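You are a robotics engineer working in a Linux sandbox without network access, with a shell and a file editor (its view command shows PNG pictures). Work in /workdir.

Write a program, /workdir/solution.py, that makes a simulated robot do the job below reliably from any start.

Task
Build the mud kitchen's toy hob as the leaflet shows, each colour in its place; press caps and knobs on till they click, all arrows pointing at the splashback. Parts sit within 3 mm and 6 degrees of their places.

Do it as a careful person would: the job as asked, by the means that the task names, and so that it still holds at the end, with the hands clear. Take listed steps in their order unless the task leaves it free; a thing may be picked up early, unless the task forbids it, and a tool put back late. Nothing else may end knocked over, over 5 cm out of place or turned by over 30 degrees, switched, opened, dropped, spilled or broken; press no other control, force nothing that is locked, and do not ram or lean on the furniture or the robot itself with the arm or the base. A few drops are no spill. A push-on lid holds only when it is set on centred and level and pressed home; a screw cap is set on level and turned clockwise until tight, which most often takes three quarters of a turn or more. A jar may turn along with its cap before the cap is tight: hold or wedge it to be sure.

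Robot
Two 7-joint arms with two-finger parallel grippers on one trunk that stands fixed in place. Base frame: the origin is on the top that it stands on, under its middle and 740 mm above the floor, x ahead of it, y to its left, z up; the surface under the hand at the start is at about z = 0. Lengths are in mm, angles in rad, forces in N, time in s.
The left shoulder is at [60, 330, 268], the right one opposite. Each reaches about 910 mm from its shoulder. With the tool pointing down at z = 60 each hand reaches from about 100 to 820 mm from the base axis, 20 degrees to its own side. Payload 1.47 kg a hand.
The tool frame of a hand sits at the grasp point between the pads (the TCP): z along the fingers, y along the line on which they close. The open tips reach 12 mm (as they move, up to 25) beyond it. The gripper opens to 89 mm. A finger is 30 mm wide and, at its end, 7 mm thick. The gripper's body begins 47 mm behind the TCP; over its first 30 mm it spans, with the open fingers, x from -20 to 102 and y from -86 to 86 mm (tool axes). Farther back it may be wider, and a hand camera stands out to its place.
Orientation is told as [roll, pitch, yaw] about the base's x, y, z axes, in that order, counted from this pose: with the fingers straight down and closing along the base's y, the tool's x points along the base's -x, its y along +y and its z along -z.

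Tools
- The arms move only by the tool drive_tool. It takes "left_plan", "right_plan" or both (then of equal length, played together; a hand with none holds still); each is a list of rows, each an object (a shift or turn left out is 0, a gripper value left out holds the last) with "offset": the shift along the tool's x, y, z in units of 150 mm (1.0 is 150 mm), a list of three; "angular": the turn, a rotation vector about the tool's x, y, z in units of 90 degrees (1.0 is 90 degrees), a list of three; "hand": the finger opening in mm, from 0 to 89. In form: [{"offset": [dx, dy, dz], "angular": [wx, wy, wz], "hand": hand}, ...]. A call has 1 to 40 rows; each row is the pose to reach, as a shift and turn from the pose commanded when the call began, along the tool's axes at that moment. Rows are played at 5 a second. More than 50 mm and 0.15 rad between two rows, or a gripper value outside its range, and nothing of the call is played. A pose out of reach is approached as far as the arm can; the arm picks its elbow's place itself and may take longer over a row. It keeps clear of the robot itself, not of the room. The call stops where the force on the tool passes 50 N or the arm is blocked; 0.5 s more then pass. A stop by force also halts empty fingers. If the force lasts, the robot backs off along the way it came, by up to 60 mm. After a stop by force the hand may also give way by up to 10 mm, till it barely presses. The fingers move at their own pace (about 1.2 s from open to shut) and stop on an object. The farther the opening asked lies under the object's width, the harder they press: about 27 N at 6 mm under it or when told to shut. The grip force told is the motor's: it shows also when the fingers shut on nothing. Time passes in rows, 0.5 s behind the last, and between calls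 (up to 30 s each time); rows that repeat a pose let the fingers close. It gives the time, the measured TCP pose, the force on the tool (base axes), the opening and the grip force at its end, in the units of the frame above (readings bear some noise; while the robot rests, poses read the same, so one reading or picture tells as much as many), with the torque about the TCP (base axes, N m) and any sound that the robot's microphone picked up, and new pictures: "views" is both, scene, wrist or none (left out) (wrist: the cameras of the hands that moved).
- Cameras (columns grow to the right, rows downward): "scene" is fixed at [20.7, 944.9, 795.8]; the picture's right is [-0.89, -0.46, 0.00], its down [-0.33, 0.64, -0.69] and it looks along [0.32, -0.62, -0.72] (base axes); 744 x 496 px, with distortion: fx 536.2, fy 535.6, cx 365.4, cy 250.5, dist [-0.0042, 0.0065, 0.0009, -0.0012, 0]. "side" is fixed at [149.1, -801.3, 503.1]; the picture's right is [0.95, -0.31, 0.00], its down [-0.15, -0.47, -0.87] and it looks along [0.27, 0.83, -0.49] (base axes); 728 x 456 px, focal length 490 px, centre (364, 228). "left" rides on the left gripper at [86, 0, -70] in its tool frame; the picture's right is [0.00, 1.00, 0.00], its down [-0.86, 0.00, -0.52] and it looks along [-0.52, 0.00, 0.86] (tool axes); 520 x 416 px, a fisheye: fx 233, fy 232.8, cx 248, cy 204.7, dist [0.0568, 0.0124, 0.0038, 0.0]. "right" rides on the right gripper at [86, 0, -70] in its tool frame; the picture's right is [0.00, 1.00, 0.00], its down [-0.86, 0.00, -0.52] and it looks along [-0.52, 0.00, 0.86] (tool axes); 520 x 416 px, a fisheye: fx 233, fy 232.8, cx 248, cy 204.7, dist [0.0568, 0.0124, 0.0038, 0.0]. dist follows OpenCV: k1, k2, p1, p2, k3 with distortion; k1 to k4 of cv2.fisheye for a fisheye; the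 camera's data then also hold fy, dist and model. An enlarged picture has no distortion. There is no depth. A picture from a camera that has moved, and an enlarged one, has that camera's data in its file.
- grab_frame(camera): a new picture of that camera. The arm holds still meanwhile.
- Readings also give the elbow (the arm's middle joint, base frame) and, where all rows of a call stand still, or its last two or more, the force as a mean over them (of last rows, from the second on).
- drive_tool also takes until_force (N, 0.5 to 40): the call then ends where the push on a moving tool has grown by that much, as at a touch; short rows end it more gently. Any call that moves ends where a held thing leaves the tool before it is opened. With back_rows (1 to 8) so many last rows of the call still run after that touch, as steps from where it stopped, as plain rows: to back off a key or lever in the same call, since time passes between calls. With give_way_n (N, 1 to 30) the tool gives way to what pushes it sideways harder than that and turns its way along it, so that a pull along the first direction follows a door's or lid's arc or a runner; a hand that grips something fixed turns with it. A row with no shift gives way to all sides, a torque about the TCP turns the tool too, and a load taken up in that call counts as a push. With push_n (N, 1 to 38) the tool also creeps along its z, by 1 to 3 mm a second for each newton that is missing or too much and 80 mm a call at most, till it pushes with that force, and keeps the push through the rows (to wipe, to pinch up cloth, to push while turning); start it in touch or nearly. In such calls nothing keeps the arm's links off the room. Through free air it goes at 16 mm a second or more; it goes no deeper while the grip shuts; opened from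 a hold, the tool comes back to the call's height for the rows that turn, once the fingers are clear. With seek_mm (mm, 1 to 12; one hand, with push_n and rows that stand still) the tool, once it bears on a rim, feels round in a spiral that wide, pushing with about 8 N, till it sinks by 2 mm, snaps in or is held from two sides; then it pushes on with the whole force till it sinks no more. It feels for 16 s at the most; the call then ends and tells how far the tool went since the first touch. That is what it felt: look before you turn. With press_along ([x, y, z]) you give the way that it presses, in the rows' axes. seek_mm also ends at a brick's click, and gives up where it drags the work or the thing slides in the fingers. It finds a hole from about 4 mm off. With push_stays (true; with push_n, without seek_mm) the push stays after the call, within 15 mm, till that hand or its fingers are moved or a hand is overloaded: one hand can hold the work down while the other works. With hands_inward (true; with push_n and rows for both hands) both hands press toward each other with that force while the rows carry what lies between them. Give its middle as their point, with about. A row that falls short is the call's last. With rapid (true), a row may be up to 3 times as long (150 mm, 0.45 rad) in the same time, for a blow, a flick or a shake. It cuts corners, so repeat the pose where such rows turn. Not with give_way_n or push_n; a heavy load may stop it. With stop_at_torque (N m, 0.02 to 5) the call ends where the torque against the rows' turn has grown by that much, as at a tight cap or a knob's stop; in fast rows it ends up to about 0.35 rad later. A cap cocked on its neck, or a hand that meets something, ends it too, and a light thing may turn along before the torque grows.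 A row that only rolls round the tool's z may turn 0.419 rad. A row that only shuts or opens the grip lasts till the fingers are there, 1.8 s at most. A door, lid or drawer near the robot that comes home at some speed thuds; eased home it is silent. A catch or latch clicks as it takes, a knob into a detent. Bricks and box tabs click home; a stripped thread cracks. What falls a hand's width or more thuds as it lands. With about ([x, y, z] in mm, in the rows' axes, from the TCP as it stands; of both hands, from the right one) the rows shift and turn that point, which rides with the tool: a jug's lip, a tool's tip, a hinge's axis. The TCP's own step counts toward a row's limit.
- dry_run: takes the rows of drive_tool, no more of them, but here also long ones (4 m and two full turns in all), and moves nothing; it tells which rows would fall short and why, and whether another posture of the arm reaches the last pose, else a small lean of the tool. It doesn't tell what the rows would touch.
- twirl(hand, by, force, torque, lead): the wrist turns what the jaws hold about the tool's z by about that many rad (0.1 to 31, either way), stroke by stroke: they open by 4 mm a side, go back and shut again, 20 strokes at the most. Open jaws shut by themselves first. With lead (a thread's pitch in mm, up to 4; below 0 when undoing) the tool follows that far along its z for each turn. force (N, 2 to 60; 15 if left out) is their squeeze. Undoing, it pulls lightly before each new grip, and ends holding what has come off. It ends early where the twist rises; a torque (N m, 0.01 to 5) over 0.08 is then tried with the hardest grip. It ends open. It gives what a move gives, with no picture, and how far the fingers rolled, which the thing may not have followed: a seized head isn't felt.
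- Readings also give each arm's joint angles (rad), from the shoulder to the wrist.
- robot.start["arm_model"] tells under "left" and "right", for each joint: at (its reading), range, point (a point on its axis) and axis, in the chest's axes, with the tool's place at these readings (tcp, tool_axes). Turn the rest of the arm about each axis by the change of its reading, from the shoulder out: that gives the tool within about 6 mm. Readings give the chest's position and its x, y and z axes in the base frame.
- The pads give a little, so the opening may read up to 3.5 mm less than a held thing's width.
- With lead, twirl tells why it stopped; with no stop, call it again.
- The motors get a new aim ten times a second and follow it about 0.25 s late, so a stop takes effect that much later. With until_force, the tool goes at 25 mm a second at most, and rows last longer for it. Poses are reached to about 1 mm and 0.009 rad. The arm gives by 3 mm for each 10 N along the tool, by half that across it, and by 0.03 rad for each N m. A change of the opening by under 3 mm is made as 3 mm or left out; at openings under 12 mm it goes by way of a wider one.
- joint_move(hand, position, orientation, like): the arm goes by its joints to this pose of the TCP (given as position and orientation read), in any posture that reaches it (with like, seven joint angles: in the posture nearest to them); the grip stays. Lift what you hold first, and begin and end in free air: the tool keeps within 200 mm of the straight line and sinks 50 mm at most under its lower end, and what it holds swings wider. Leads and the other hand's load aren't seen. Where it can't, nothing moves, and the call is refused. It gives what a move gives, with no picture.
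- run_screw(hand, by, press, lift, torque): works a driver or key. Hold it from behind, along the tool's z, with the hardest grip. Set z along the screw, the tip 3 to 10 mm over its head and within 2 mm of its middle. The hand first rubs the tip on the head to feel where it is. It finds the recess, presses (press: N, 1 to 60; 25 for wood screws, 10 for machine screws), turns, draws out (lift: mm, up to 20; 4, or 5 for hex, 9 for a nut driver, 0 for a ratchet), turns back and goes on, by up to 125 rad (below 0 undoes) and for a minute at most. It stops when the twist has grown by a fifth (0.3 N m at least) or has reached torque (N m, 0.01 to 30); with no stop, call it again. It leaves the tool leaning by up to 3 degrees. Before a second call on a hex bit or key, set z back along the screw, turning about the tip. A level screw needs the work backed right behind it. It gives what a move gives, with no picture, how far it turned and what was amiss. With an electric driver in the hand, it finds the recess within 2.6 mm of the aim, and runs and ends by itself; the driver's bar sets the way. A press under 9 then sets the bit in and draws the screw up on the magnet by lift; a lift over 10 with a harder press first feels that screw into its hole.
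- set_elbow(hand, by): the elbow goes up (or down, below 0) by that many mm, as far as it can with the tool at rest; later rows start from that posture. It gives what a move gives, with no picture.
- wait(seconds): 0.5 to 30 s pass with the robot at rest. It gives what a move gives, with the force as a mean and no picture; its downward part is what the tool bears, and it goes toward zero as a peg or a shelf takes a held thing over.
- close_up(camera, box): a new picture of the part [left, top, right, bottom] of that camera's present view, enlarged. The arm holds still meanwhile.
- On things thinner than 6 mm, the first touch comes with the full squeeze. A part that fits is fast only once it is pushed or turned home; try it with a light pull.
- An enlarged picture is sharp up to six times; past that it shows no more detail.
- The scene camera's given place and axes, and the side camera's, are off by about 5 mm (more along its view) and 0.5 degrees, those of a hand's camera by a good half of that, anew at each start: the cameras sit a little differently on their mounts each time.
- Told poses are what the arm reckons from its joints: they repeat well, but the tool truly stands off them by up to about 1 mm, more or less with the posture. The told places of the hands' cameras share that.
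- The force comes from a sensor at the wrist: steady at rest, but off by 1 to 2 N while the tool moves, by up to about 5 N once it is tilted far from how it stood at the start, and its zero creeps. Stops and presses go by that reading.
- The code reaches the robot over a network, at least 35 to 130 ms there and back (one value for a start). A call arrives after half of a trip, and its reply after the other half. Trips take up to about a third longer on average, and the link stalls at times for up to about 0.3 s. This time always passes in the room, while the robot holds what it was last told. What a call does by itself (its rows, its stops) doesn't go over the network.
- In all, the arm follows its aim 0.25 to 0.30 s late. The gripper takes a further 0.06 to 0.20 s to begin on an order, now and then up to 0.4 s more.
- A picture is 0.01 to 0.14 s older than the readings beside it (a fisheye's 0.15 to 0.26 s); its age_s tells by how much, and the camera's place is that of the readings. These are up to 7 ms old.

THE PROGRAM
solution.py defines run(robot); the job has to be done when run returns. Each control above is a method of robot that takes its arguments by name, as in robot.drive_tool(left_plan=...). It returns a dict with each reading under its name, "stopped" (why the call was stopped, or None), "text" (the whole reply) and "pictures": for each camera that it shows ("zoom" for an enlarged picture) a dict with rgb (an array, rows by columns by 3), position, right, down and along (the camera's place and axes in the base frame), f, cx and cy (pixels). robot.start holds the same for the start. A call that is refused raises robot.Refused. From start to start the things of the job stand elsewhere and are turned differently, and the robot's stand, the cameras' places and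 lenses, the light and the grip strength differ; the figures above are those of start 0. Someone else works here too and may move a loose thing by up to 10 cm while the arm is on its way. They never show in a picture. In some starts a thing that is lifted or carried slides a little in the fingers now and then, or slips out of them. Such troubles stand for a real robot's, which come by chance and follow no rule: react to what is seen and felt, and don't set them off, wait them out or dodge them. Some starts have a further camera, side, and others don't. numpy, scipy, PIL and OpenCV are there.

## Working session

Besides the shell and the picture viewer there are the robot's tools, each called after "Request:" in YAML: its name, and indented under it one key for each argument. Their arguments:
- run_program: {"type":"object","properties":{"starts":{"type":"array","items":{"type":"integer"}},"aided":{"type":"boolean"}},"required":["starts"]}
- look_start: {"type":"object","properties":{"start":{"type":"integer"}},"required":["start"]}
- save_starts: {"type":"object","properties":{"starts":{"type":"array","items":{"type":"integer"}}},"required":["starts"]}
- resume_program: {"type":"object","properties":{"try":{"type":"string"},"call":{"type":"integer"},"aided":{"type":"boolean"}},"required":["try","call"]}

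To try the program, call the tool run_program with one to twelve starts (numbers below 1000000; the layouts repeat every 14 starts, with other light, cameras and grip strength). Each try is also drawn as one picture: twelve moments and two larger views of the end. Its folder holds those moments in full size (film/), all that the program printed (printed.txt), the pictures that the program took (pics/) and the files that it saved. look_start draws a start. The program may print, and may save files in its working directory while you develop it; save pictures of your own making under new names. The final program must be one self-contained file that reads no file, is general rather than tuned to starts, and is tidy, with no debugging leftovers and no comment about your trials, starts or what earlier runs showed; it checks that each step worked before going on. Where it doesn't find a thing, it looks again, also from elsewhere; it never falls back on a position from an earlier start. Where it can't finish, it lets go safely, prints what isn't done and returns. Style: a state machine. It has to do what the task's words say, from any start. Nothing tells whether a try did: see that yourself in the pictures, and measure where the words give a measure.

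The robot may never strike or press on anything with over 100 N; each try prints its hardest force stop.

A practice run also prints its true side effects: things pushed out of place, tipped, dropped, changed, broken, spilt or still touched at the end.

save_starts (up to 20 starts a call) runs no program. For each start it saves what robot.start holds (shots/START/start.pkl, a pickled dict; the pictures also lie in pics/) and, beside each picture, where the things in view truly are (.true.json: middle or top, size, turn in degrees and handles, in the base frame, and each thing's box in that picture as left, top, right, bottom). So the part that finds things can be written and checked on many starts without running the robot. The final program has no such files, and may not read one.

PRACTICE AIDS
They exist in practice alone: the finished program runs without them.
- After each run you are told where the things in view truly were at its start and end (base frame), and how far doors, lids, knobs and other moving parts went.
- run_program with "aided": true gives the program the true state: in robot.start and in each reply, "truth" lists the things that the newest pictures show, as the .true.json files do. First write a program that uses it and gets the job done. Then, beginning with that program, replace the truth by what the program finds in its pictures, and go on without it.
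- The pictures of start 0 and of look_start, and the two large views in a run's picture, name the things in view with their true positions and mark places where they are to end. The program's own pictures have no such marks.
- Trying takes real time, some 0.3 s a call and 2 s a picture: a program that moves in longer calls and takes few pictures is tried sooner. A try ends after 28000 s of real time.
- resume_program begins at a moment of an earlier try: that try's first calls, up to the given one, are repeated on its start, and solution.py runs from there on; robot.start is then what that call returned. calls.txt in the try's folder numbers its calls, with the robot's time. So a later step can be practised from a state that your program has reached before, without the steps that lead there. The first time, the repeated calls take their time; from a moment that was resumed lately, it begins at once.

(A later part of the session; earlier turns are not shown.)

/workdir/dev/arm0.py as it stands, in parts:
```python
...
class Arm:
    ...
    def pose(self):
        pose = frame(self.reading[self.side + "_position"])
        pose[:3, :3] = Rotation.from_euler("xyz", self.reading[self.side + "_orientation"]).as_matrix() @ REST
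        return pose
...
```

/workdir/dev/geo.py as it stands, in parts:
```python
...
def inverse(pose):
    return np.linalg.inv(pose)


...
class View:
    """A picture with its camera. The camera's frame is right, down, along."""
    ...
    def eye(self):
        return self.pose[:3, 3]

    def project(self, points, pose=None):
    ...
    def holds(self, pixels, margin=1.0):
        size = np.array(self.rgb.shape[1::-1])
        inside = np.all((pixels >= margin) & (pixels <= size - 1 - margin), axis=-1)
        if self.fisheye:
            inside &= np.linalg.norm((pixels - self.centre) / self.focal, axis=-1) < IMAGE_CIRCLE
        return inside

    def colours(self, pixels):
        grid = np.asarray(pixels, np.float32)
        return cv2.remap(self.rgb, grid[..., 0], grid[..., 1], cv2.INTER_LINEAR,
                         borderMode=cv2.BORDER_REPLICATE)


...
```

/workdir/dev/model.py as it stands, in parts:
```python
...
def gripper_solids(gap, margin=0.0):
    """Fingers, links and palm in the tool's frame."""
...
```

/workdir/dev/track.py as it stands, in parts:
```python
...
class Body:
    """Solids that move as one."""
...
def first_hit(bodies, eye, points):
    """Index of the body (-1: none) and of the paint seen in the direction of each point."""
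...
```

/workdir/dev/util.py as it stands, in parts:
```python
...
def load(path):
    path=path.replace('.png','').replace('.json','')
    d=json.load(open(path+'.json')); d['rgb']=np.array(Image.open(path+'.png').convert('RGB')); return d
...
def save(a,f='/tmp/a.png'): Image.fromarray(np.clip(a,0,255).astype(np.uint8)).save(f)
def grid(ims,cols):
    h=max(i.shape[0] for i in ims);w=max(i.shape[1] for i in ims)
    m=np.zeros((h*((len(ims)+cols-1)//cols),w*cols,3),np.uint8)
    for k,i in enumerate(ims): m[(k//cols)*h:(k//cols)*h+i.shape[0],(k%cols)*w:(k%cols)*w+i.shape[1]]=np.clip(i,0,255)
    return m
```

```bash
cd /workdir; cat dev/model.py dev/arm0.py dev/util.py dev/e2.py dev/build.py
```

```text
from track import *  # dev
# ---------------------------------------------------------------- the kit and the robot

BOARD_TOP = 34.0
BURNERS = {"red": (-31, 78), "blue": (61, 78), "yellow": (61, -78), "green": (-31, -78)}
SPINDLES = {"red": (-113, 108), "blue": (-113, 36), "yellow": (-113, -36), "green": (-113, -108)}
RING_RADII = {"red": 29.0, "blue": 24.0, "yellow": 29.0, "green": 24.0}
SIGNS = (-1, 1)


def chamfered(paint, radius, bottom, top, chamfer, x=0.0, y=0.0):
    return turned(paint, [(radius, bottom), (radius, top - chamfer), (radius - chamfer, top)], x, y)


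def hole(radius, z, x, y):
    return turned("hole", [(radius, z - 0.01), (radius, z)], x, y, sunk=3.0, sides=24)


def disc(paint, radius, height, chamfer):
    return [turned(paint, [(radius - 1, 0), (radius, 1), (radius, height - chamfer),
                           (radius - chamfer, height)])]


def board_solids():
    """Its x runs from the spindles to the slot."""
    solids = [block("wood", (-145, 145), (-160, 160), (0, BOARD_TOP)),
              block("hole", (122, 135.5), (-141, 141), (BOARD_TOP - 0.01, BOARD_TOP), sunk=3.0)]
    for x, y in BURNERS.values():
        solids += [chamfered("copper", 7.9, BOARD_TOP, 48, 1.2, x, y),
                   chamfered("copper", 5.0, 48, 57.3, 2.0, x, y)]
    for x, y in SPINDLES.values():
        solids += [chamfered("steel", 5.5, BOARD_TOP, 55, 1.0, x, y),
                   chamfered("steel", 3.5, 55, 66, 1.2, x, y)]
    return solids + [hole(5.3, 33.4, x, y) for x in (-73, 103) for y in (-128, -28, 28, 128)]


def support_solids():
    """Its x runs along the middle bar."""
    solids = [block("black", (-50, 50), (-5, 5), (40, 48))]
    for a in SIGNS:
        solids += [block("black", (a * 45, a * 55), (-93, 93), (40, 48)),
                   block("black", (-50, 50), (a * 83, a * 93), (40, 48))]
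        for b in SIGNS:
            solids += [block("black", (a * 14, a * 50), (b * 42, b * 50), (40, 48)),
                       turned("black", [(3.4, 0), (4.4, 1), (4.4, 40)], a * 50, b * 88, sides=16)]
    return solids


def knob_solids():
    """Its x is the way that the arrow points."""
    blade = [(a * (15 - inset), b * (5.5 - side), z) for a in SIGNS for b in SIGNS
             for inset, side, z in ((0, 1, 11), (1, 0, 11), (0, 1, 26.4), (1, 0, 26.4), (1, 1, 27.4))]
    arrow = [(x, y, z) for z in (27.5, 27.6) for x, y in ((13.1, 0), (-2, 3.85), (-2, -3.85))]
    return [chamfered("black", 15.05, 0, 12, 0.5), Solid("black", blade),
            Solid("white", arrow, sunk=1.0)]


def panel_solids():
    plate = [(a * (145 - dx), b * (24 - dy), z) for a in SIGNS for b in SIGNS
             for dx, dy, z in ((0, 0, 0.5), (0, 0, 11.5), (0.5, 0.5, 0), (0.5, 0.5, 12))]
    return [Solid("white", plate)] + [hole(6.2, 11.0, y, 0) for _, y in SPINDLES.values()]


def splashback_solids():
    return [Solid("teal", [(a * (140 - dx), b * (6 - dy), z) for a in SIGNS for b in SIGNS
                           for dx, dy, z in ((0, 0.7, 0.7), (0.7, 0, 0.7), (0, 0.7, 69.3),
                                             (0.7, 0, 69.3), (0.7, 0.7, 0), (0.7, 0.7, 70))])]


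def holder_solids():
    return [block("oak", (-60, 60), (a * 6.5, a * 22), (0, 18)) for a in SIGNS]


def leaflet_solids():
    """Its origin lies under the middle of the lower edge; it leans back along x."""
    return [Solid("white", [(x, b * 210, z) for b in SIGNS
                            for x, z in ((0, 7), (3, 5), (148, 264), (151, 262))])]


FINGER_TIPS = ((0, 12, 20, 32, 41, 48, 58, 70, 89),
               (24.6, 25.1, 25.0, 24.6, 23.9, 23.2, 21.6, 18.9, 12.4))
CAMERA_IN_TOOL = np.array([[0, -0.8557, -0.5175, 86], [1, 0, 0, 0],
                           [0, -0.5175, 0.8557, -70], [0, 0, 0, 1]])


def tip_length(gap):
    return float(np.interp(gap, *FINGER_TIPS))


def gripper_solids(gap, margin=0.0):
    """Fingers, links and palm in the tool's frame."""
    tip, half, m = tip_length(gap), gap / 2, margin
    solids = [block("robot", (-22, 31), (-52, 52), (-150, -45))]
    for s in SIGNS:
        link = ((half - 4, tip - 43), (half + 16, tip - 40),
                (half + 52 - gap / 9, tip - 66 - gap / 5), (half - 12, -70))
        solids += [block("robot", (-15 - m, 15 + m), (s * (half - m), s * (half + 7 + m)), (tip - 43, tip + m)),
                   block("robot", (-10 - m, 10 + m), (s * half, s * (half + 13 + m)), (tip - 45, tip - 11)),
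                   Solid("robot", [(x, s * y, z) for x in (-14 - m, 14 + m) for y, z in link])]
    return solids


def wrist_solids():
    """The camera, its bracket, the box opposite and the wrist, in the tool's frame."""
    return [block("robot", (70, 104), (-18, 18), (-105, -67)),
            block("robot", (30, 90), (-12, 12), (-135, -100)),
            block("robot", (-52, -22), (-18, 18), (-115, -72)),
            turned("robot", [(48, -290), (48, -150)], sides=8)]


def trunk_solids(shoulders):
    """The arms' columns and the post between them, in the base frame."""
    solids = [turned("robot", [(48, 0), (48, 110)], -20, 0, sides=12)]
    for x, y, z in shoulders:
        solids += [turned("robot", [(65, 0), (65, 10)], x, y, sides=16),
                   turned("robot", [(48, 10), (48, 155)], x, y, sides=16),
                   turned("robot", [(75, 155), (75, z + 50)], x, y, sides=12)]
    return solids
from geo import *  # dev
REST = np.diag([-1.0, 1.0, -1.0])
INNER_RADIUS = 260.0

def tool_pose(position, heading, lean=0.0):
    pose = flat(*position, heading) @ frame(rotvec=(0, lean, 0))
    pose[:3, 1:3] *= -1
    return pose

class Arm:
    def __init__(self, robot, side):
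        self.robot, self.side = robot, side
        self.reading = robot.start
        self.shoulder = np.array(robot.start["chest position"]) + robot.start["arm_model"][side]["point"][0]
        self.outward = np.sign(self.shoulder[1])
        self.aim = self.pose
    @property
    def pose(self):
        pose = frame(self.reading[self.side + "_position"])
        pose[:3, :3] = Rotation.from_euler("xyz", self.reading[self.side + "_orientation"]).as_matrix() @ REST
        return pose
    def polar(self, point):
        dx, dy = point[:2] - self.shoulder[:2]
        return np.arctan2(dy, dx), np.hypot(dx, dy)
    def spot(self, azimuth, radius, z):
        return np.array([self.shoulder[0] + radius * np.cos(azimuth), self.shoulder[1] + radius * np.sin(azimuth), z])
    def stance(self, pose):
        azimuth, _ = self.polar(pose[:3, 3])
        heading = np.arctan2(pose[0, 1], -pose[1, 1])
        return azimuth, wrap(heading - azimuth), np.arcsin(-pose[2, 0])
    def route(self, start, end):
        (az0, turn0, lean0), (az1, turn1, lean1) = self.stance(start), self.stance(end)
        a, b = start[:3, 3], end[:3, 3]
        r0, r1 = self.polar(a)[1], self.polar(b)[1]
        shares = np.linspace(0, 1, 121)
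        poses = []
        for t in shares:
            p = a + (b - a) * t
            azimuth, radius = self.polar(p)
            floor = min(r0, INNER_RADIUS) * (1 - t) + min(r1, INNER_RADIUS) * t
            if abs(az1 - az0) > 2.0:
                azimuth, radius = az0 + (az1 - az0) * t, min(radius, 400)
            p = self.spot(azimuth, max(radius, floor), p[2])
            poses.append(tool_pose(p, azimuth + turn0 + (turn1 - turn0) * t, lean0 + (lean1 - lean0) * t))
        keep = [start]
        for now, nxt in zip(poses[1:], poses[2:]):
            d = inverse(keep[-1]) @ nxt
            if np.linalg.norm(d[:3, 3]) > 45 or np.linalg.norm(rotvec_of(d)) > 0.14:
                keep.append(now)
        return keep[1:] + [end]
    def rows(self, poses, gap=None):
        rows = []
        for pose in poses:
            d = inverse(self.aim) @ pose
            rows.append({"offset": (d[:3, 3] / 150).tolist(), "angular": (rotvec_of(d) / (np.pi / 2)).tolist()})
            if gap is not None: rows[-1]["hand"] = float(gap)
        return rows
    def follow(self, poses, gap=None, hold=0, **options):
        poses = list(poses) + [poses[-1]] * hold
        while poses:
            n = 40
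            for k, pose in enumerate(poses[:40]):
                if np.linalg.norm(rotvec_of(inverse(self.aim) @ pose)) > 2.9: n = k; break
            part, poses = poses[:n], poses[n:]
            self.reading = self.robot.drive_tool(**{self.side + "_plan": self.rows(part, gap)}, **options)
            miss = inverse(part[-1]) @ self.pose
            if self.reading["stopped"] or np.linalg.norm(miss[:3, 3]) > 4 or np.linalg.norm(rotvec_of(miss)) > .03:
                self.aim = self.pose
                print('SHORT', self.reading['stopped'], miss[:3,3].round(1), [l for l in self.reading['text'].split('\n') if 'short' in l])
                return False
            self.aim = part[-1] @ frame(miss[:3, 3] * .3, rotvec_of(miss) * .3)
        return True
    def go(self, pose, gap=None, hold=0, **options):
        return self.follow(self.route(self.aim, pose), gap, hold, **options)
    def line(self, pose, step, gap=None, hold=0, **options):
        d = inverse(self.aim) @ pose
        n = int(max(1, np.ceil(np.linalg.norm(d[:3, 3]) / step), np.ceil(np.linalg.norm(rotvec_of(d)) / .14)))
        return self.follow([self.aim @ frame(d[:3, 3] * k / n, rotvec_of(d) * k / n) for k in range(1, n + 1)], gap, hold, **options)
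    def unwind(self, azimuth, radius, z, turn):
        pose = tool_pose(self.spot(azimuth, radius, z), azimuth + turn)
        s = -self.outward
        self.reading = self.robot.joint_move(hand=self.side, position=pose[:3, 3].tolist(),
            orientation=Rotation.from_matrix(pose[:3, :3] @ REST).as_euler("xyz").tolist(),
            like=[float(v) for v in (s * azimuth, -0.3, 0, 2.2, 0, 1.25, -s * turn)])
        self.aim = pose
    def picture(self):
        self.last = self.robot.grab_frame(camera=self.side)["pictures"][self.side]
        return View(self.last)
    def zoom(self, points, margin=8):
        v = View(self.robot.start['pictures'][self.side])
        p0 = frame(self.robot.start[self.side + "_position"]); p0[:3,:3] = Rotation.from_euler("xyz", self.robot.start[self.side + "_orientation"]).as_matrix() @ REST
        px = v.project(np.array(points, float), self.pose @ inverse(p0) @ v.told)
        lo, hi = np.maximum(px.min(0) - margin, 0), np.minimum(px.max(0) + margin, [520, 416])
        return View(self.robot.close_up(camera=self.side, box=[int(k) for k in (*lo, *hi)])["pictures"]["zoom"])
def cube(c, h): return [np.array(c) + np.array([a, b, d]) * h for a in (-1, 1) for b in (-1, 1) for d in (-1, 1)]
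import json,glob,os,sys
import numpy as np,cv2
from PIL import Image
np.set_printoptions(precision=2,suppress=True,linewidth=170)
def load(path):
    path=path.replace('.png','').replace('.json','')
    d=json.load(open(path+'.json')); d['rgb']=np.array(Image.open(path+'.png').convert('RGB')); return d
def rundir(n): return glob.glob(f'/workdir/runs/{n:03d}_*')[0]
def pic(n,k,cam='*'): return load(glob.glob(f'{rundir(n)}/pics/{k:03d}_{cam}.png')[0])
def save(a,f='/tmp/a.png'): Image.fromarray(np.clip(a,0,255).astype(np.uint8)).save(f)
def grid(ims,cols):
    h=max(i.shape[0] for i in ims);w=max(i.shape[1] for i in ims)
    m=np.zeros((h*((len(ims)+cols-1)//cols),w*cols,3),np.uint8)
    for k,i in enumerate(ims): m[(k//cols)*h:(k//cols)*h+i.shape[0],(k%cols)*w:(k%cols)*w+i.shape[1]]=np.clip(i,0,255)
    return m
import sys,pickle
def run(robot):
    sys.stdout=open('log.txt','w',buffering=1)
    L,R=Arm(robot,'left'),Arm(robot,'right')
    rad=np.radians
    for a in (L,R):
        p=a.aim.copy(); az,r=a.polar(p[:3,3]); p[:3,3]=a.spot(az,min(r,420),300); a.line(p,45)
        a.unwind(rad(105)*a.outward,380,270,rad(90)*a.outward)
    B=robot.start['truth'][0]; c=np.array(B['centre'])
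    for a in (L,R):
        s=a.outward
        for az in (105,70,35,0,-32,-62):
            a.go(tool_pose(a.spot(rad(az)*s,400,270),rad(az+90)*s),hold=1); a.picture()
        az,r=a.polar(c)
        for t,dr,side,z in ((135,0,0,190),(45,-70,50,150),(-45,0,-70,190),(-135,-70,-50,150)):
            p=a.spot(az,np.clip(r+dr,280,620),z)+side*np.array([-np.sin(az),np.cos(az),0])
            a.go(tool_pose(p,a.polar(p)[0]+rad(t)*s),hold=1); a.picture()
        if a is L:
            a.go(tool_pose([c[0]+60,c[1],300],a.polar(c+[60,0,0])[0]+rad(140)*(1 if a.polar(c)[0]>0 else -1)),hold=1); a.picture()
            a.zoom(cube([c[0]+280,c[1],100],np.array([40,260,80])))
        a.go(tool_pose(a.spot(rad(100)*s,320,300),rad(100)*s))
import sys,re
mods=sys.argv[1:]
out=[]
for m in mods:
    t=open(f'/workdir/dev/{m}.py').read()
    out.append('\n'.join(l for l in t.split('\n') if not l.endswith('# dev')).strip('\n'))
open('/workdir/solution.py','w').write('\n\n\n'.join(out)+'\n')
```

View /workdir/start0/pics/000_scene.png

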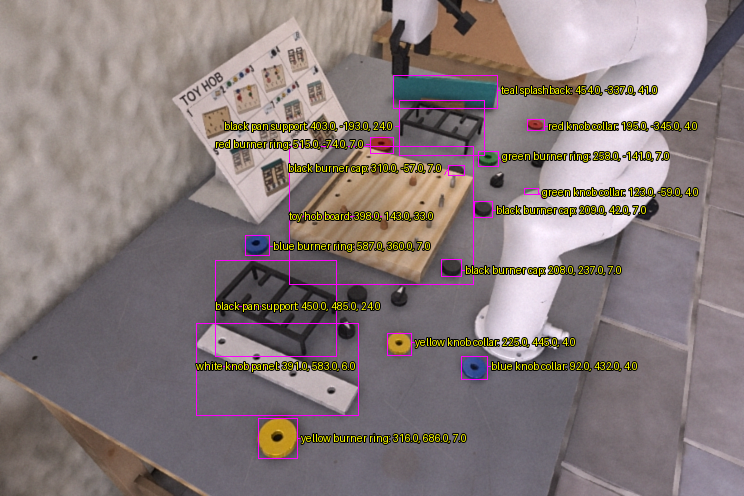

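```bash
cd /workdir; ls runs/008_start140 runs/008_start140/pics runs/008_start141/pics; cat runs/008_start140/calls.txt | head -50; cat shots/0/pics/000_scene.true.json | head -c 2500
```

```text
runs/008_start140:
calls.txt
film
film.png
log.txt
pics
printed.txt
solution.py

runs/008_start140/pics:
000_left.json
000_left.png
000_right.json
000_right.png
000_scene.json
000_scene.png
000_side.json
000_side.png
008_left.json
008_left.png
010_left.json
010_left.png
013_left.json
013_left.png
015_left.json
015_left.png
017_left.json
017_left.png
020_left.json
020_left.png
022_left.json
022_left.png
025_left.json
025_left.png
027_left.json
027_left.png
030_left.json
030_left.png
032_left.json
032_left.png
033_zoom.json
033_zoom.png
039_right.json
039_right.png
041_right.json
041_right.png
043_right.json
043_right.png
046_right.json
046_right.png
048_right.json
048_right.png
050_right.json
050_right.png
053_right.json
053_right.png
055_right.json
055_right.png
058_right.json
058_right.png
060_right.json
060_right.png

runs/008_start141/pics:
000_left.json
000_left.png
000_right.json
000_right.png
000_scene.json
000_scene.png
000_side.json
000_side.png
007_left.json
007_left.png
010_left.json
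010_left.png
012_left.json
012_left.png
014_left.json
014_left.png
017_left.json
017_left.png
019_left.json
019_left.png
021_left.json
021_left.png
024_left.json
024_left.png
026_left.json
026_left.png
029_left.json
029_left.png
031_left.json
031_left.png
032_zoom.json
032_zoom.png
1 0.9 s drive_tool
2 6.2 s joint_move
3 7.2 s drive_tool
4 12.6 s joint_move
5 13.7 s drive_tool
6 13.8 s grab_frame
7 16.1 s drive_tool
8 16.3 s grab_frame
9 18.6 s drive_tool
10 18.7 s grab_frame
11 20.8 s drive_tool
12 21.0 s grab_frame
13 22.9 s drive_tool
14 23.1 s grab_frame
15 25.0 s drive_tool
16 25.2 s grab_frame
17 28.1 s drive_tool
18 28.2 s grab_frame
19 31.4 s drive_tool
20 31.5 s grab_frame
21 35.4 s drive_tool
22 35.6 s grab_frame
23 38.9 s drive_tool
24 39.1 s grab_frame
25 41.0 s drive_tool
26 41.1 s grab_frame
27 41.3 s close_up
28 47.0 s drive_tool
29 50.9 s drive_tool
30 52.0 s drive_tool
31 52.2 s grab_frame
32 54.3 s drive_tool
33 54.5 s grab_frame
34 56.7 s drive_tool
35 56.9 s grab_frame
36 59.0 s drive_tool
37 59.2 s grab_frame
38 61.1 s drive_tool
39 61.2 s grab_frame
40 63.1 s drive_tool
41 63.2 s grab_frame
42 65.7 s drive_tool
43 65.8 s grab_frame
44 69.1 s drive_tool
45 69.3 s grab_frame
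46 72.2 s drive_tool
47 72.4 s grab_frame
48 75.7 s drive_tool
49 75.8 s grab_frame
{"time_s": 0.0, "things": [{"name": "toy hob board", "centre": [398.0, 143.0, 33.0], "size": [320.0, 290.0, 66.0], "yaw": -89.0, "tilt": 0, "foot_top_z": [0.0, 66.0], "box": [289, 146, 473, 284]}, {"name": "red burner ring", "centre": [515.0, -74.0, 7.0], "size": [58.0, 58.0, 13.0], "yaw": -99.0, "tilt": 0, "foot_top_z": [0.0, 13.0], "box": [370, 137, 393, 153]}, {"name": "blue burner ring", "centre": [587.0, 360.0, 7.0], "size": [48.0, 48.0, 13.0], "yaw": 123.0, "tilt": 0, "foot_top_z": [0.0, 13.0], "box": [245, 235, 269, 255]}, {"name": "yellow burner ring", "centre": [316.0, 686.0, 7.0], "size": [58.0, 58.0, 13.0], "yaw": 176.0, "tilt": 0, "foot_top_z": [0.0, 13.0], "box": [258, 418, 297, 458]}, {"name": "green burner ring", "centre": [258.0, -141.0, 7.0], "size": [48.0, 48.0, 13.0], "yaw": 122.0, "tilt": 0, "foot_top_z": [0.0, 13.0], "box": [478, 151, 498, 166]}, {"name": "black pan support", "centre": [450.0, 485.0, 24.0], "size": [110.0, 186.0, 48.0], "yaw": -91.0, "tilt": 0, "foot_top_z": [0.0, 48.0], "box": [215, 260, 336, 356]}, {"name": "black pan support", "centre": [403.0, -193.0, 24.0], "size": [110.0, 186.0, 48.0], "yaw": -91.0, "tilt": 0, "foot_top_z": [0.0, 48.0], "box": [399, 100, 484, 155]}, {"name": "white knob panel", "centre": [391.0, 583.0, 6.0], "size": [290.0, 48.0, 12.0], "yaw": 1.0, "tilt": 0, "foot_top_z": [0.0, 12.0], "box": [196, 323, 358, 415]}, {"name": "red knob collar", "centre": [195.0, -345.0, 4.0], "size": [41.0, 41.0, 8.0], "yaw": -157.0, "tilt": 0, "foot_top_z": [0.0, 8.0], "box": [527, 119, 544, 130]}, {"name": "blue knob collar", "centre": [92.0, 432.0, 4.0], "size": [41.0, 41.0, 8.0], "yaw": 141.0, "tilt": 0, "foot_top_z": [0.0, 8.0], "box": [461,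 356, 487, 379]}, {"name": "yellow knob collar", "centre": [225.0, 445.0, 4.0], "size": [41.0, 41.0, 8.0], "yaw": 143.0, "tilt": 0, "foot_top_z": [0.0, 8.0], "box": [387, 333, 411, 355]}, {"name": "green knob collar", "centre": [123.0, -59.0, 4.0], "size": [41.0, 41.0, 8.0], "yaw": 145.0, "tilt": 0, "foot_top_z": [0.0, 8.0], "box": [524, 188, 538, 194]}, {"name": "teal splashback", "centre": [454.0, -337.0, 41.0], "size": [280.0, 12.0, 70.0], "yaw": 17.0, "tilt": 0, "foot_top_z": [6.0, 76.0], "box": [393, 75, 497, 108]}, {"name": "black burner cap", "centre": [208.0, 237.0, 7.0], "size": [38.0, 38.0, 14.0], "yaw": -101.0, "tilt": 0, "foot_top_z": [0.0, 14.0], "box": [441, 259, 461, 276]}, {"name": "black burner cap", "centre": [209.0, 42.0, 7.0], "size": [38.0, 38.0, 14.0],
```

```bash
cd /workdir; python3 -c "
import sys;sys.path.insert(0,'dev')
from util import *
fs=sorted(glob.glob('runs/00[89]_*/pics/*_zoom.png'))
ims=[load(f)['rgb'] for f in fs]
print([i.shape for i in ims])
save(grid(ims[:6],3),'/tmp/a.png');save(grid(ims[6:],4),'/tmp/b.png')
"
```

```text
[(520, 520, 3), (520, 520, 3), (520, 520, 3), (520, 520, 3), (520, 520, 3), (520, 520, 3), (520, 520, 3), (520, 520, 3), (520, 520, 3), (520, 520, 3), (520, 520, 3), (520, 520, 3), (520, 520, 3), (520, 520, 3)]
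```

View /tmp/a.png

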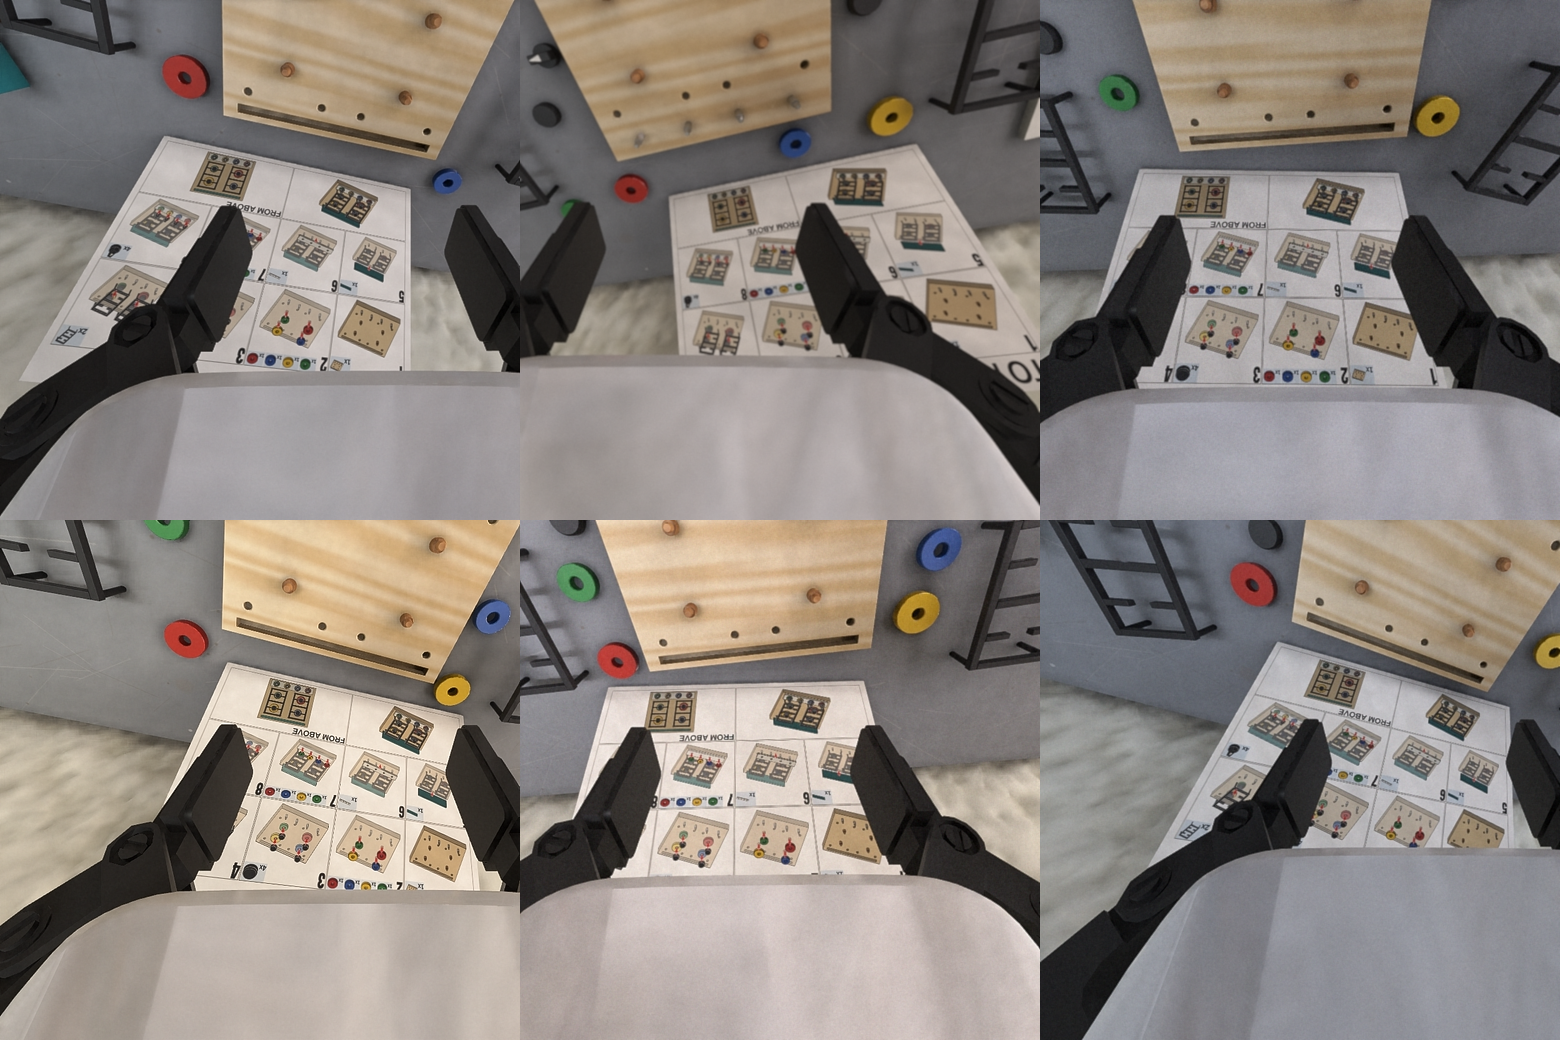

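View /tmp/b.png

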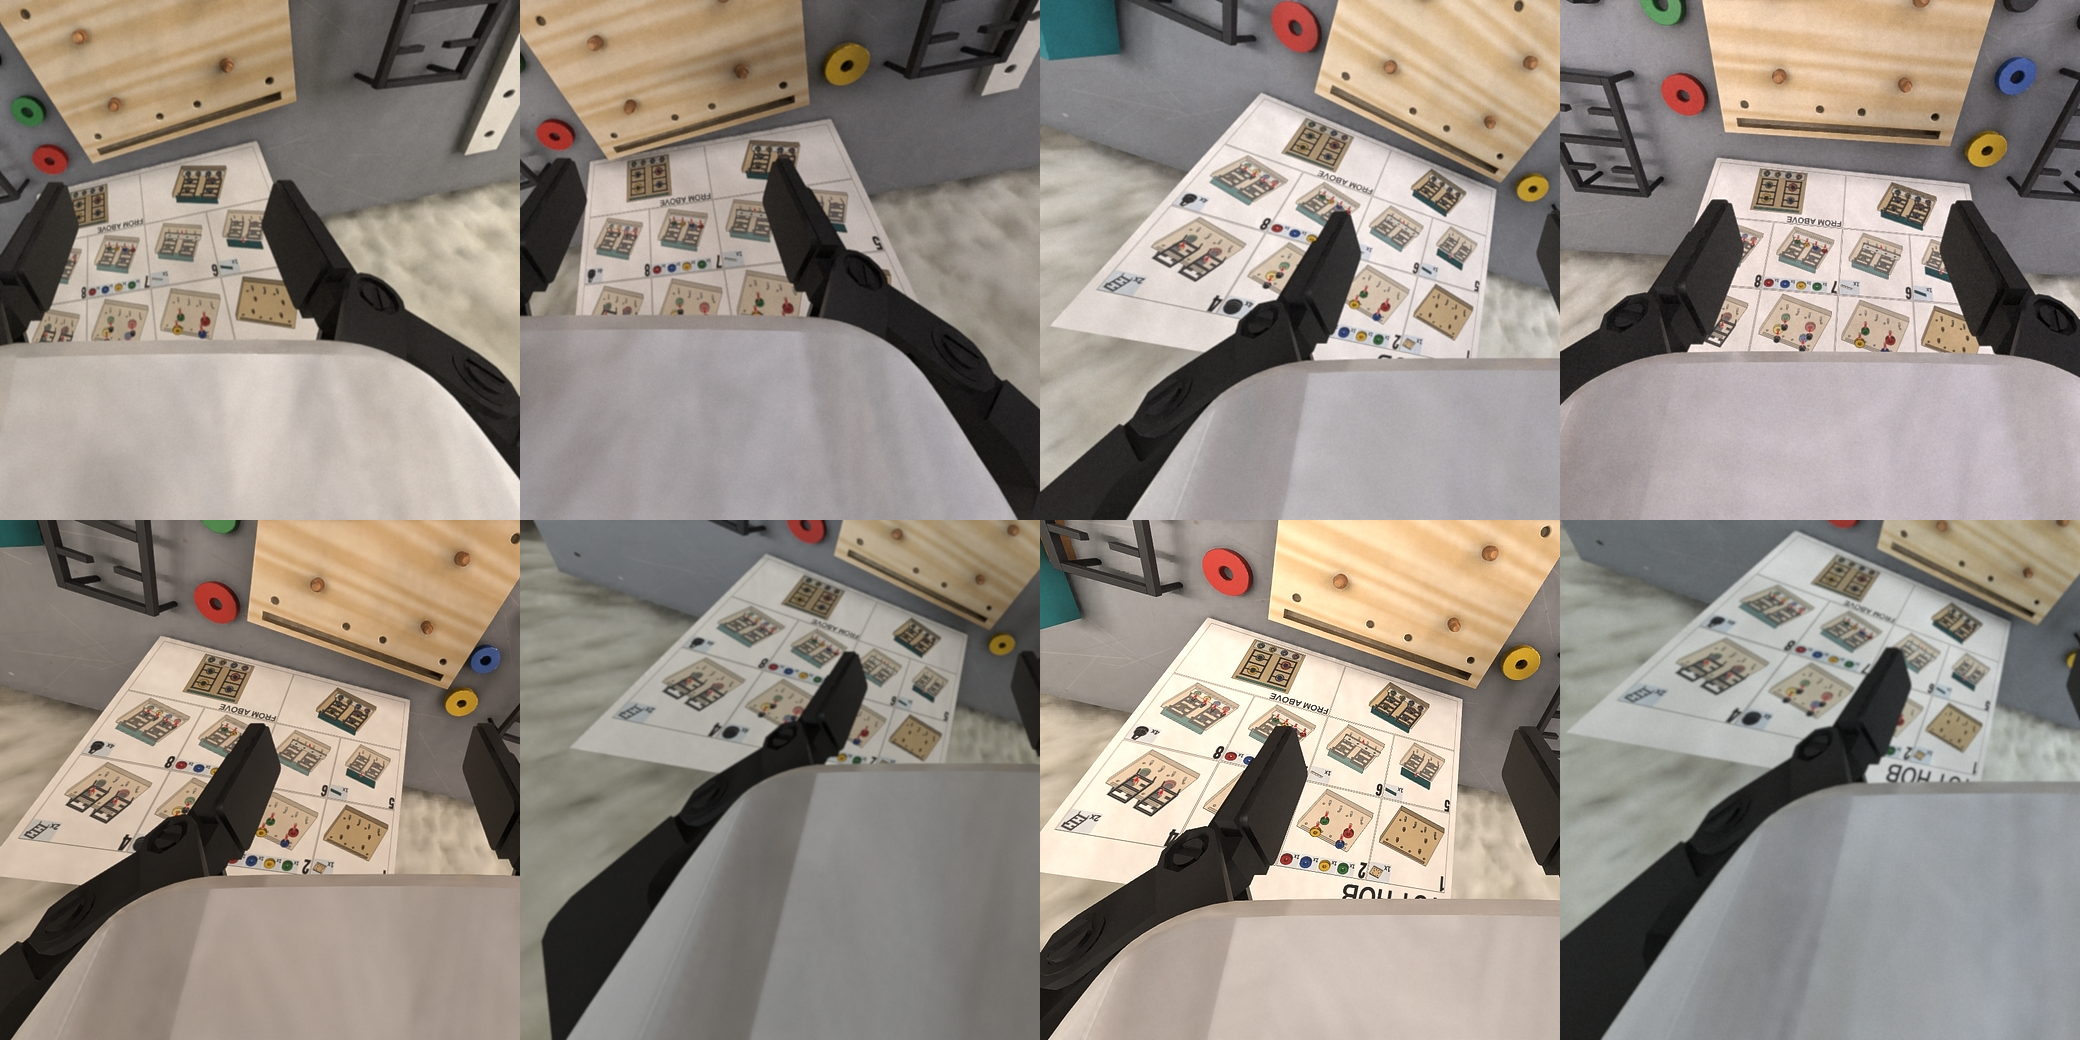

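```bash
cd /workdir; cat runs/008_start141/printed.txt | head -30 | cut -c1-300; ls shots; python3 - <<'E'
import sys;sys.path.insert(0,'dev')
from util import *
from model import *
fs=sorted(glob.glob('runs/00[89]_*/pics/*_zoom.png'))
ims=[]
for f in fs:
    s=int(f.split('start')[1].split('/')[0])
    t=json.load(open(f'shots/{s%14}/pics/000_scene.true.json'))['things'][0]
    v=View(load(f)); c=t['centre']
    a,b=np.meshgrid(np.linspace(-20,-190,240),np.linspace(110,-15,176))
    P=np.stack([c[0]+145+77+b*.5,c[1]+a,7+b*.866],-1)
    ims.append(v.colours(v.project(P)))
save(grid(ims,7))
E
```

```text
Traceback (most recent call last):
  File "solution.py", line 268, in run
    a.go(tool_pose(a.spot(rad(100)*s,320,300),rad(100)*s))
    ~~~~^^^^^^^^^^^^^^^^^^^^^^^^^^^^^^^^^^^^^^^^^^^^^^^^^^
  File "solution.py", line 224, in go
    return self.follow(self.route(self.aim, pose), gap, hold, **options)
           ~~~~~~~~~~~^^^^^^^^^^^^^^^^^^^^^^^^^^^^^^^^^^^^^^^^^^^^^^^^^^
  File "solution.py", line 215, in follow
    self.reading = self.robot.drive_tool(**{self.side + "_plan": self.rows(part, gap)}, **options)
                   ~~~~~~~~~~~~~~~~~~~~~^^^^^^^^^^^^^^^^^^^^^^^^^^^^^^^^^^^^^^^^^^^^^^^^^^^^^^^^^^
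Refused: row 1 steps farther than a row can; nothing moved
0
1
10
1003
1004
1005
11
12
13
14
15
16
2
28
29
3
4
5
5006
5007
5008
6
7
77777
8
88888
9
99999
```

View /tmp/a.png

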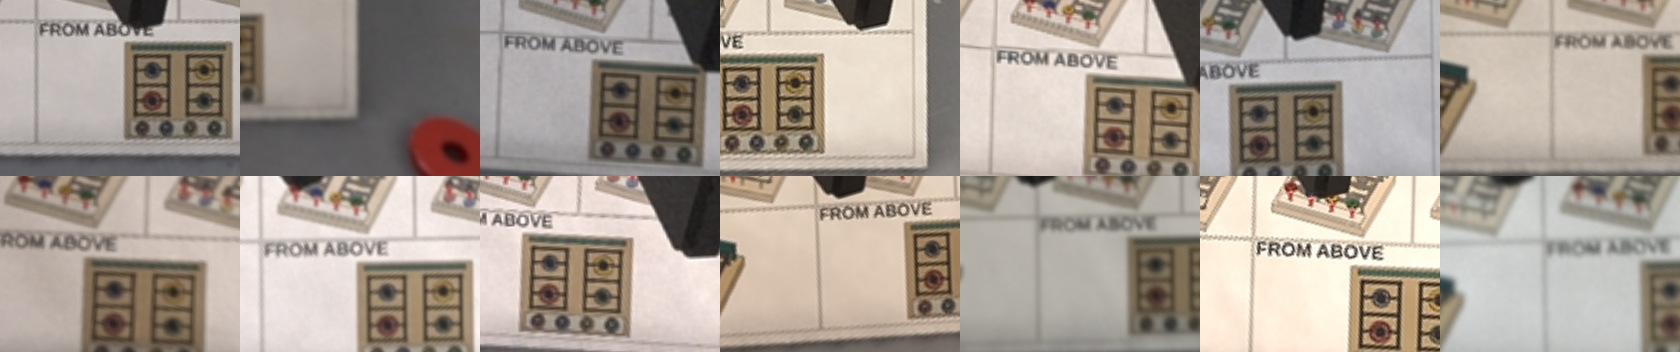

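```bash
cd /workdir; python3 - <<'E'
import sys;sys.path.insert(0,'dev')
from util import *
L=sorted(glob.glob('runs/008_start140/pics/*_left.png'))[1:7]; R=sorted(glob.glob('runs/008_start140/pics/*_right.png'))[1:7]
save(grid([load(f)['rgb'] for f in L+R],4))
E
```

```text
(no output)
```

View /tmp/a.png

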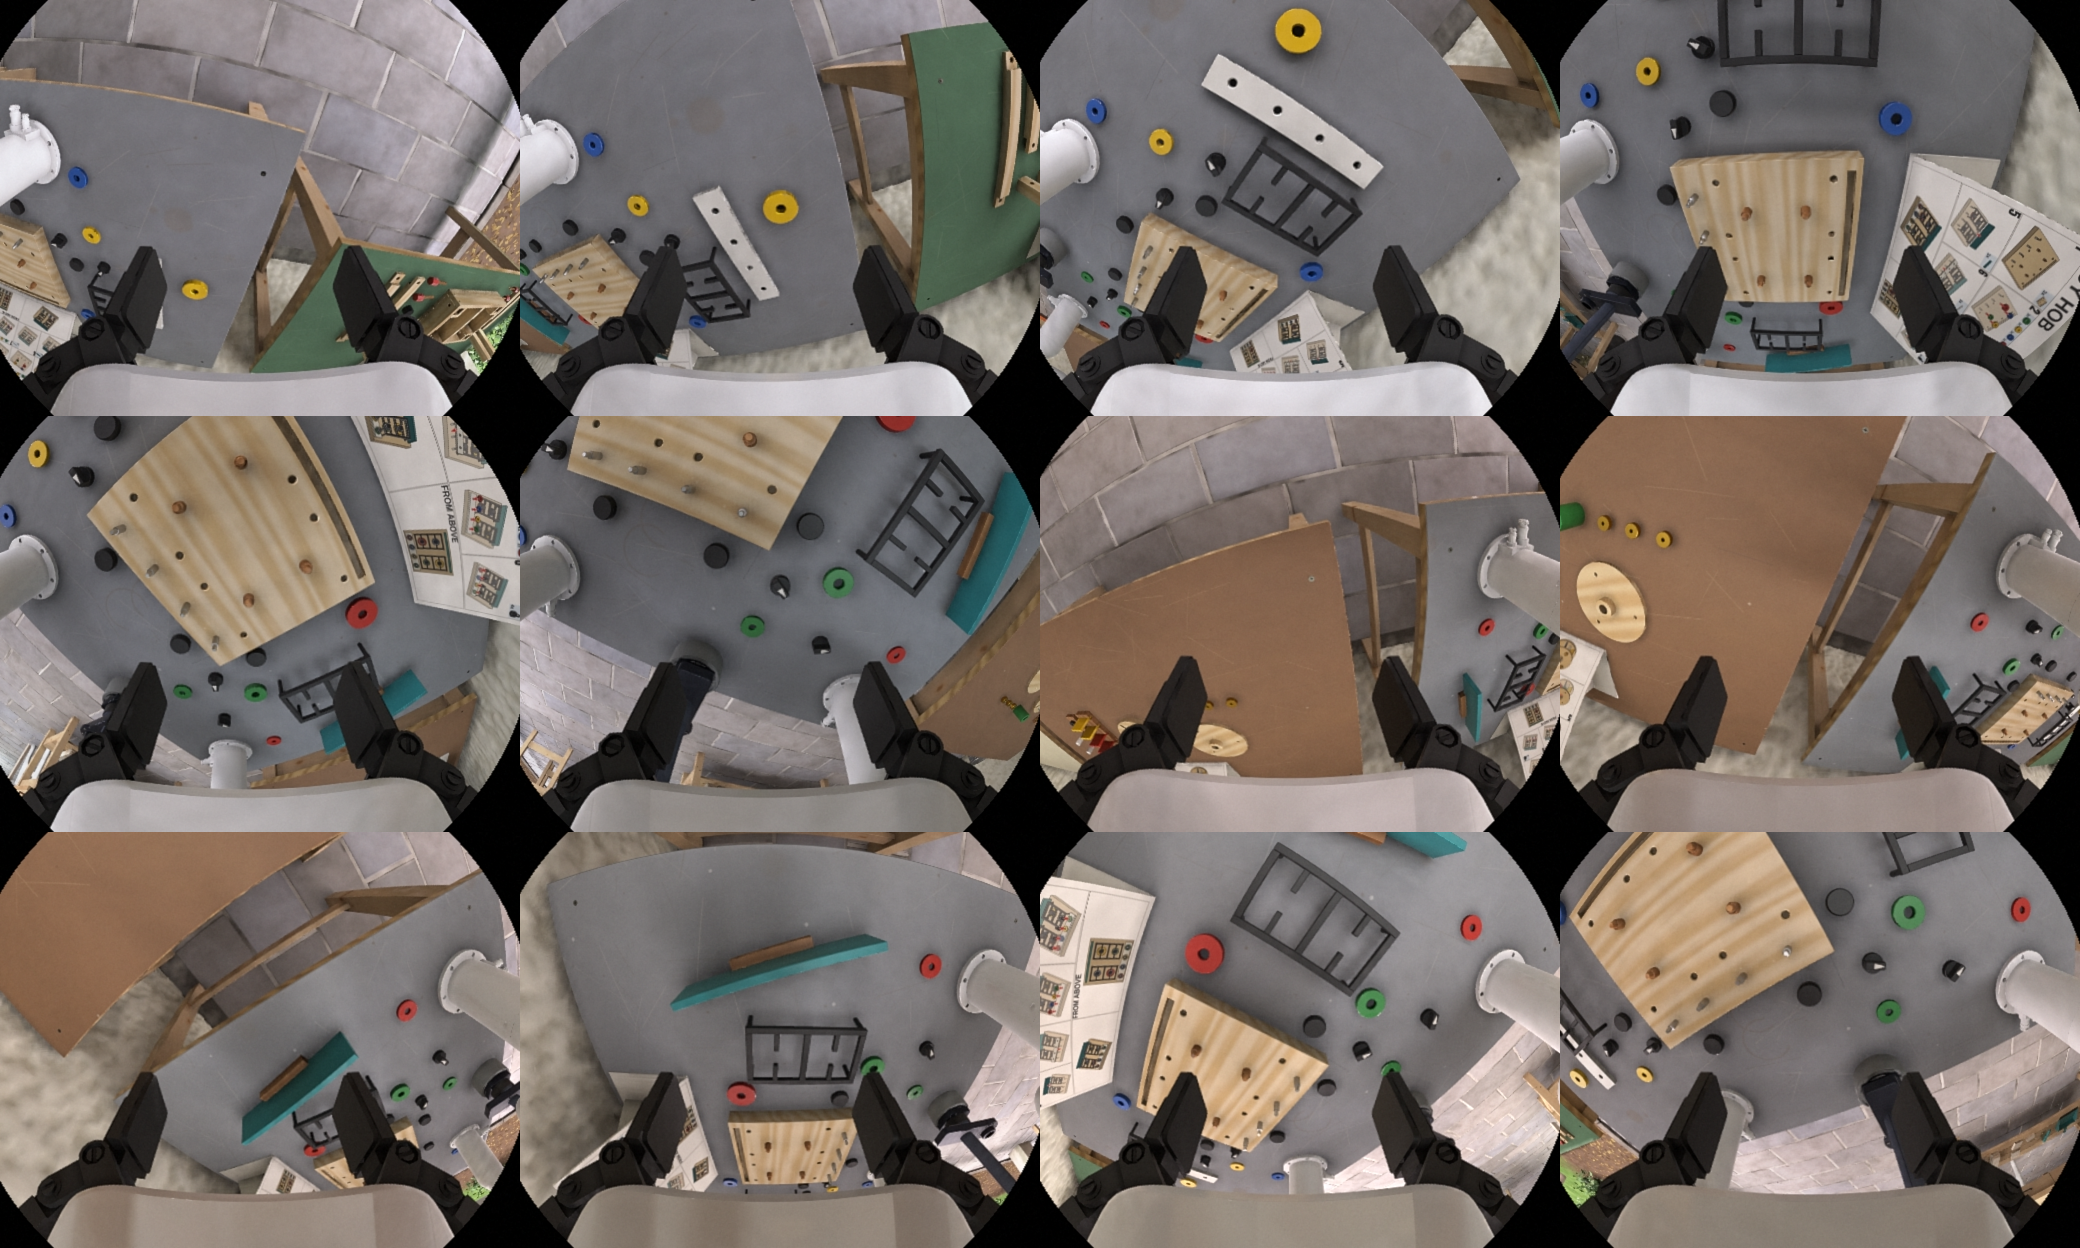

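```bash
cd /workdir; cat > dev/data.py <<'E'
from util import *
from model import *
def truth(s): return json.load(open(f'/workdir/shots/{s%14}/pics/000_scene.true.json'))['things']
def alltruth(s):
    out=[]
    for f in glob.glob(f'/workdir/shots/{s%14}/pics/*.true.json'):
        for t in json.load(open(f))['things']:
            if not any(t['name']==o['name'] and t['centre']==o['centre'] for o in out): out.append(t)
    return out
def sdir(s): return glob.glob(f'/workdir/runs/00[89]_start{s}')[0]
def pics(s,side): return [load(f) for f in sorted(glob.glob(f'{sdir(s)}/pics/*_{side}.png'))[1:]]
E
python3 - <<'E'
import sys;sys.path.insert(0,'/workdir/dev')
from data import *
for s in range(140,154):
    c=np.array(truth(s)[0]['centre'])
    for side in('left','right'):
        out=[]
        for p in pics(s,side):
            v=View(p)
            g=np.stack(np.meshgrid(np.arange(0,620,8.),np.arange(c[1]-600,c[1]+600,8.),[0.]),-1)[:,:,0]
            px=v.project(g); ok=v.holds(px)&(px[...,1]<240)&(np.linalg.norm(g[...,:2]-v.eye[:2],axis=-1)<350)
            col=v.colours(px)[ok]; col=col[(col.max(1)-col.min(1))<.25*col.max(1)]
            out.append('-' if len(col)<300 else '%d,%d,%d'%tuple(np.median(col,0)))
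        if out: print(s,side[0],' '.join(out))
E
```

```text
140 l 115,113,118 109,107,112 113,112,116 94,93,96 102,102,106 94,95,99 107,108,113 104,103,107 97,97,102 91,91,96 97,97,101
140 r - 110,107,106 123,120,121 113,110,110 127,123,124 112,107,108 119,114,114 123,118,119 110,105,105 103,100,101
141 l - - 91,87,88 79,76,77 82,80,80 79,77,77 79,77,77 73,71,70 75,73,73 77,75,75 74,72,72
142 l 99,99,108 103,104,113 98,98,106 91,92,98 94,94,101 91,92,99 96,97,104 89,89,95 93,95,101 101,102,108 92,94,99
143 l 144,136,131 141,133,129 128,121,117 117,112,108 120,116,112 122,119,116 120,116,113 115,109,105 126,123,120 121,116,112 119,115,111
143 r - - 128,125,119 142,139,132 125,120,114 124,118,112 118,110,104 136,129,123 132,125,117 133,127,121
144 l 124,118,119 112,107,108 113,108,108 97,93,93 99,96,98 110,107,109 112,108,111 91,87,87 112,108,111 101,98,99 95,92,94
145 l 100,103,113 93,95,105 94,96,105 91,94,101 110,112,118 91,95,103 107,103,104 94,97,105 100,103,111 110,115,120 113,115,122
145 r - - 101,103,111 108,109,118 100,102,110 108,109,118 103,101,102 99,100,102 133,120,110 106,107,112
146 l - - - 130,127,125 114,110,109 124,120,117 103,99,97 98,94,90 96,92,91 102,98,96 99,96,94
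147 l - - - 100,98,101 84,81,83 84,82,83 79,77,77 74,72,73 91,88,89 85,82,83 96,93,93
148 l 134,134,141 136,136,145 120,120,126 115,115,121 134,132,137 120,120,124 135,133,138 116,116,121 141,140,144 117,116,121 120,119,124
148 r - - 127,129,132 121,122,125 109,110,112 103,104,107 103,103,106 105,107,110 104,105,107 100,101,103
149 l 124,121,130 134,131,138 123,120,126 108,105,109 109,105,108 122,118,122 132,128,131 102,99,104 136,131,135 116,111,114 115,111,114
150 l 127,116,110 121,110,105 132,121,115 115,105,99 129,119,113 119,110,104 113,104,98 118,108,102 136,126,119 125,115,109 104,96,90
150 r - - 128,126,121 125,123,118 129,126,121 123,120,115 103,99,95 120,115,111 113,109,105 111,108,104
151 l 96,95,95 90,90,90 93,93,93 99,99,100 120,122,125 116,119,122 113,115,116 94,94,94 113,115,119 113,115,119 95,96,98
151 r - - - 120,125,131 122,128,133 111,115,119 109,112,115 123,128,125 107,111,114 114,118,120
152 l 152,142,139 152,143,139 140,131,128 133,125,120 149,140,134 149,141,135 137,129,125 151,142,138 161,152,147 174,165,159 138,130,126
152 r - - 150,145,142 137,133,130 152,147,144 139,134,131 118,112,110 143,138,136 144,138,135 134,129,125
153 l 119,126,133 104,110,117 107,113,119 113,119,124 117,122,126 101,106,111 107,112,116 104,110,115 121,127,129 109,115,119 110,114,118
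153 r - - - 111,106,103 109,104,101 103,98,97 100,95,93 114,108,107 114,109,107 99,94,92
```

```bash
cd /workdir; cat > dev/f0.py <<'E'
from data import *
import time
CELL=2.0
LABELS=["table","black","white","wood","red","blue","yellow","green","teal","oak"]
def unproject(v,px):
    n=(px-v.centre)/v.focal; sp=np.maximum(np.linalg.norm(n,axis=-1),1e-9)
    a=np.linspace(0,1.5,200); ang=np.interp(sp,a*np.polyval([*v.dist[::-1],1.0],a**2),a)
    l=np.concatenate([n*(np.sin(ang)/sp)[...,None],np.cos(ang)[...,None]],-1)
    return l@v.pose[:3,:3].T
def mk(p):
    v=View(p); v.hand=[Body(gripper_solids(89,2),v.told@inverse(CAMERA_IN_TOOL))]; return v
def labels(v):
    h,w=v.rgb.shape[:2]
    px=np.stack(np.meshgrid(np.arange(0,w,2.),np.arange(0,h,2.)),-1)+.5
    rays=unproject(v,px)
    own=first_hit(v.hand,v.eye,v.eye+rays.reshape(-1,3))[0].reshape(px.shape[:2])>=0
    ok=v.holds(px)&~ndimage.binary_dilation(own,iterations=3)
    col=v.colours(px)[ok&(rays[...,2]<-.7)]; col=col[np.ptp(col,axis=1)<.25*col.max(1)]
    tab=np.median(col,0)
    l=np.log((v.rgb/tab*PAINTS["table"])+8)
    P=np.log(np.array([PAINTS[k] for k in LABELS])+8.)
    M=np.eye(3)-.6/3
    d=(((l@M)[:,:,None]-P@M)**2).sum(-1)
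    lab=d.argmin(-1); lab[~np.kron(ok,np.ones((2,2),bool))]=len(LABELS)
    return lab
if __name__=='__main__':
    ims=[]
    for s,side,k in ((140,'left',2),(140,'left',4),(141,'left',4),(152,'right',4),(151,'left',3),(150,'right',3),(145,'right',3),(153,'left',4)):
        v=mk(pics(s,side)[k]); t=time.time(); lab=labels(v); print(time.time()-t)
        P=np.array([PAINTS[k] for k in LABELS]+[(255,0,255)])
        ims+=[P[lab]]
    save(grid(ims,4))
E
cd dev; python3 f0.py
```

```text
0.1499793529510498
0.0943148136138916
0.0849454402923584
0.08763003349304199
0.08633589744567871
0.08980107307434082
0.0874638557434082
0.08994174003601074
```

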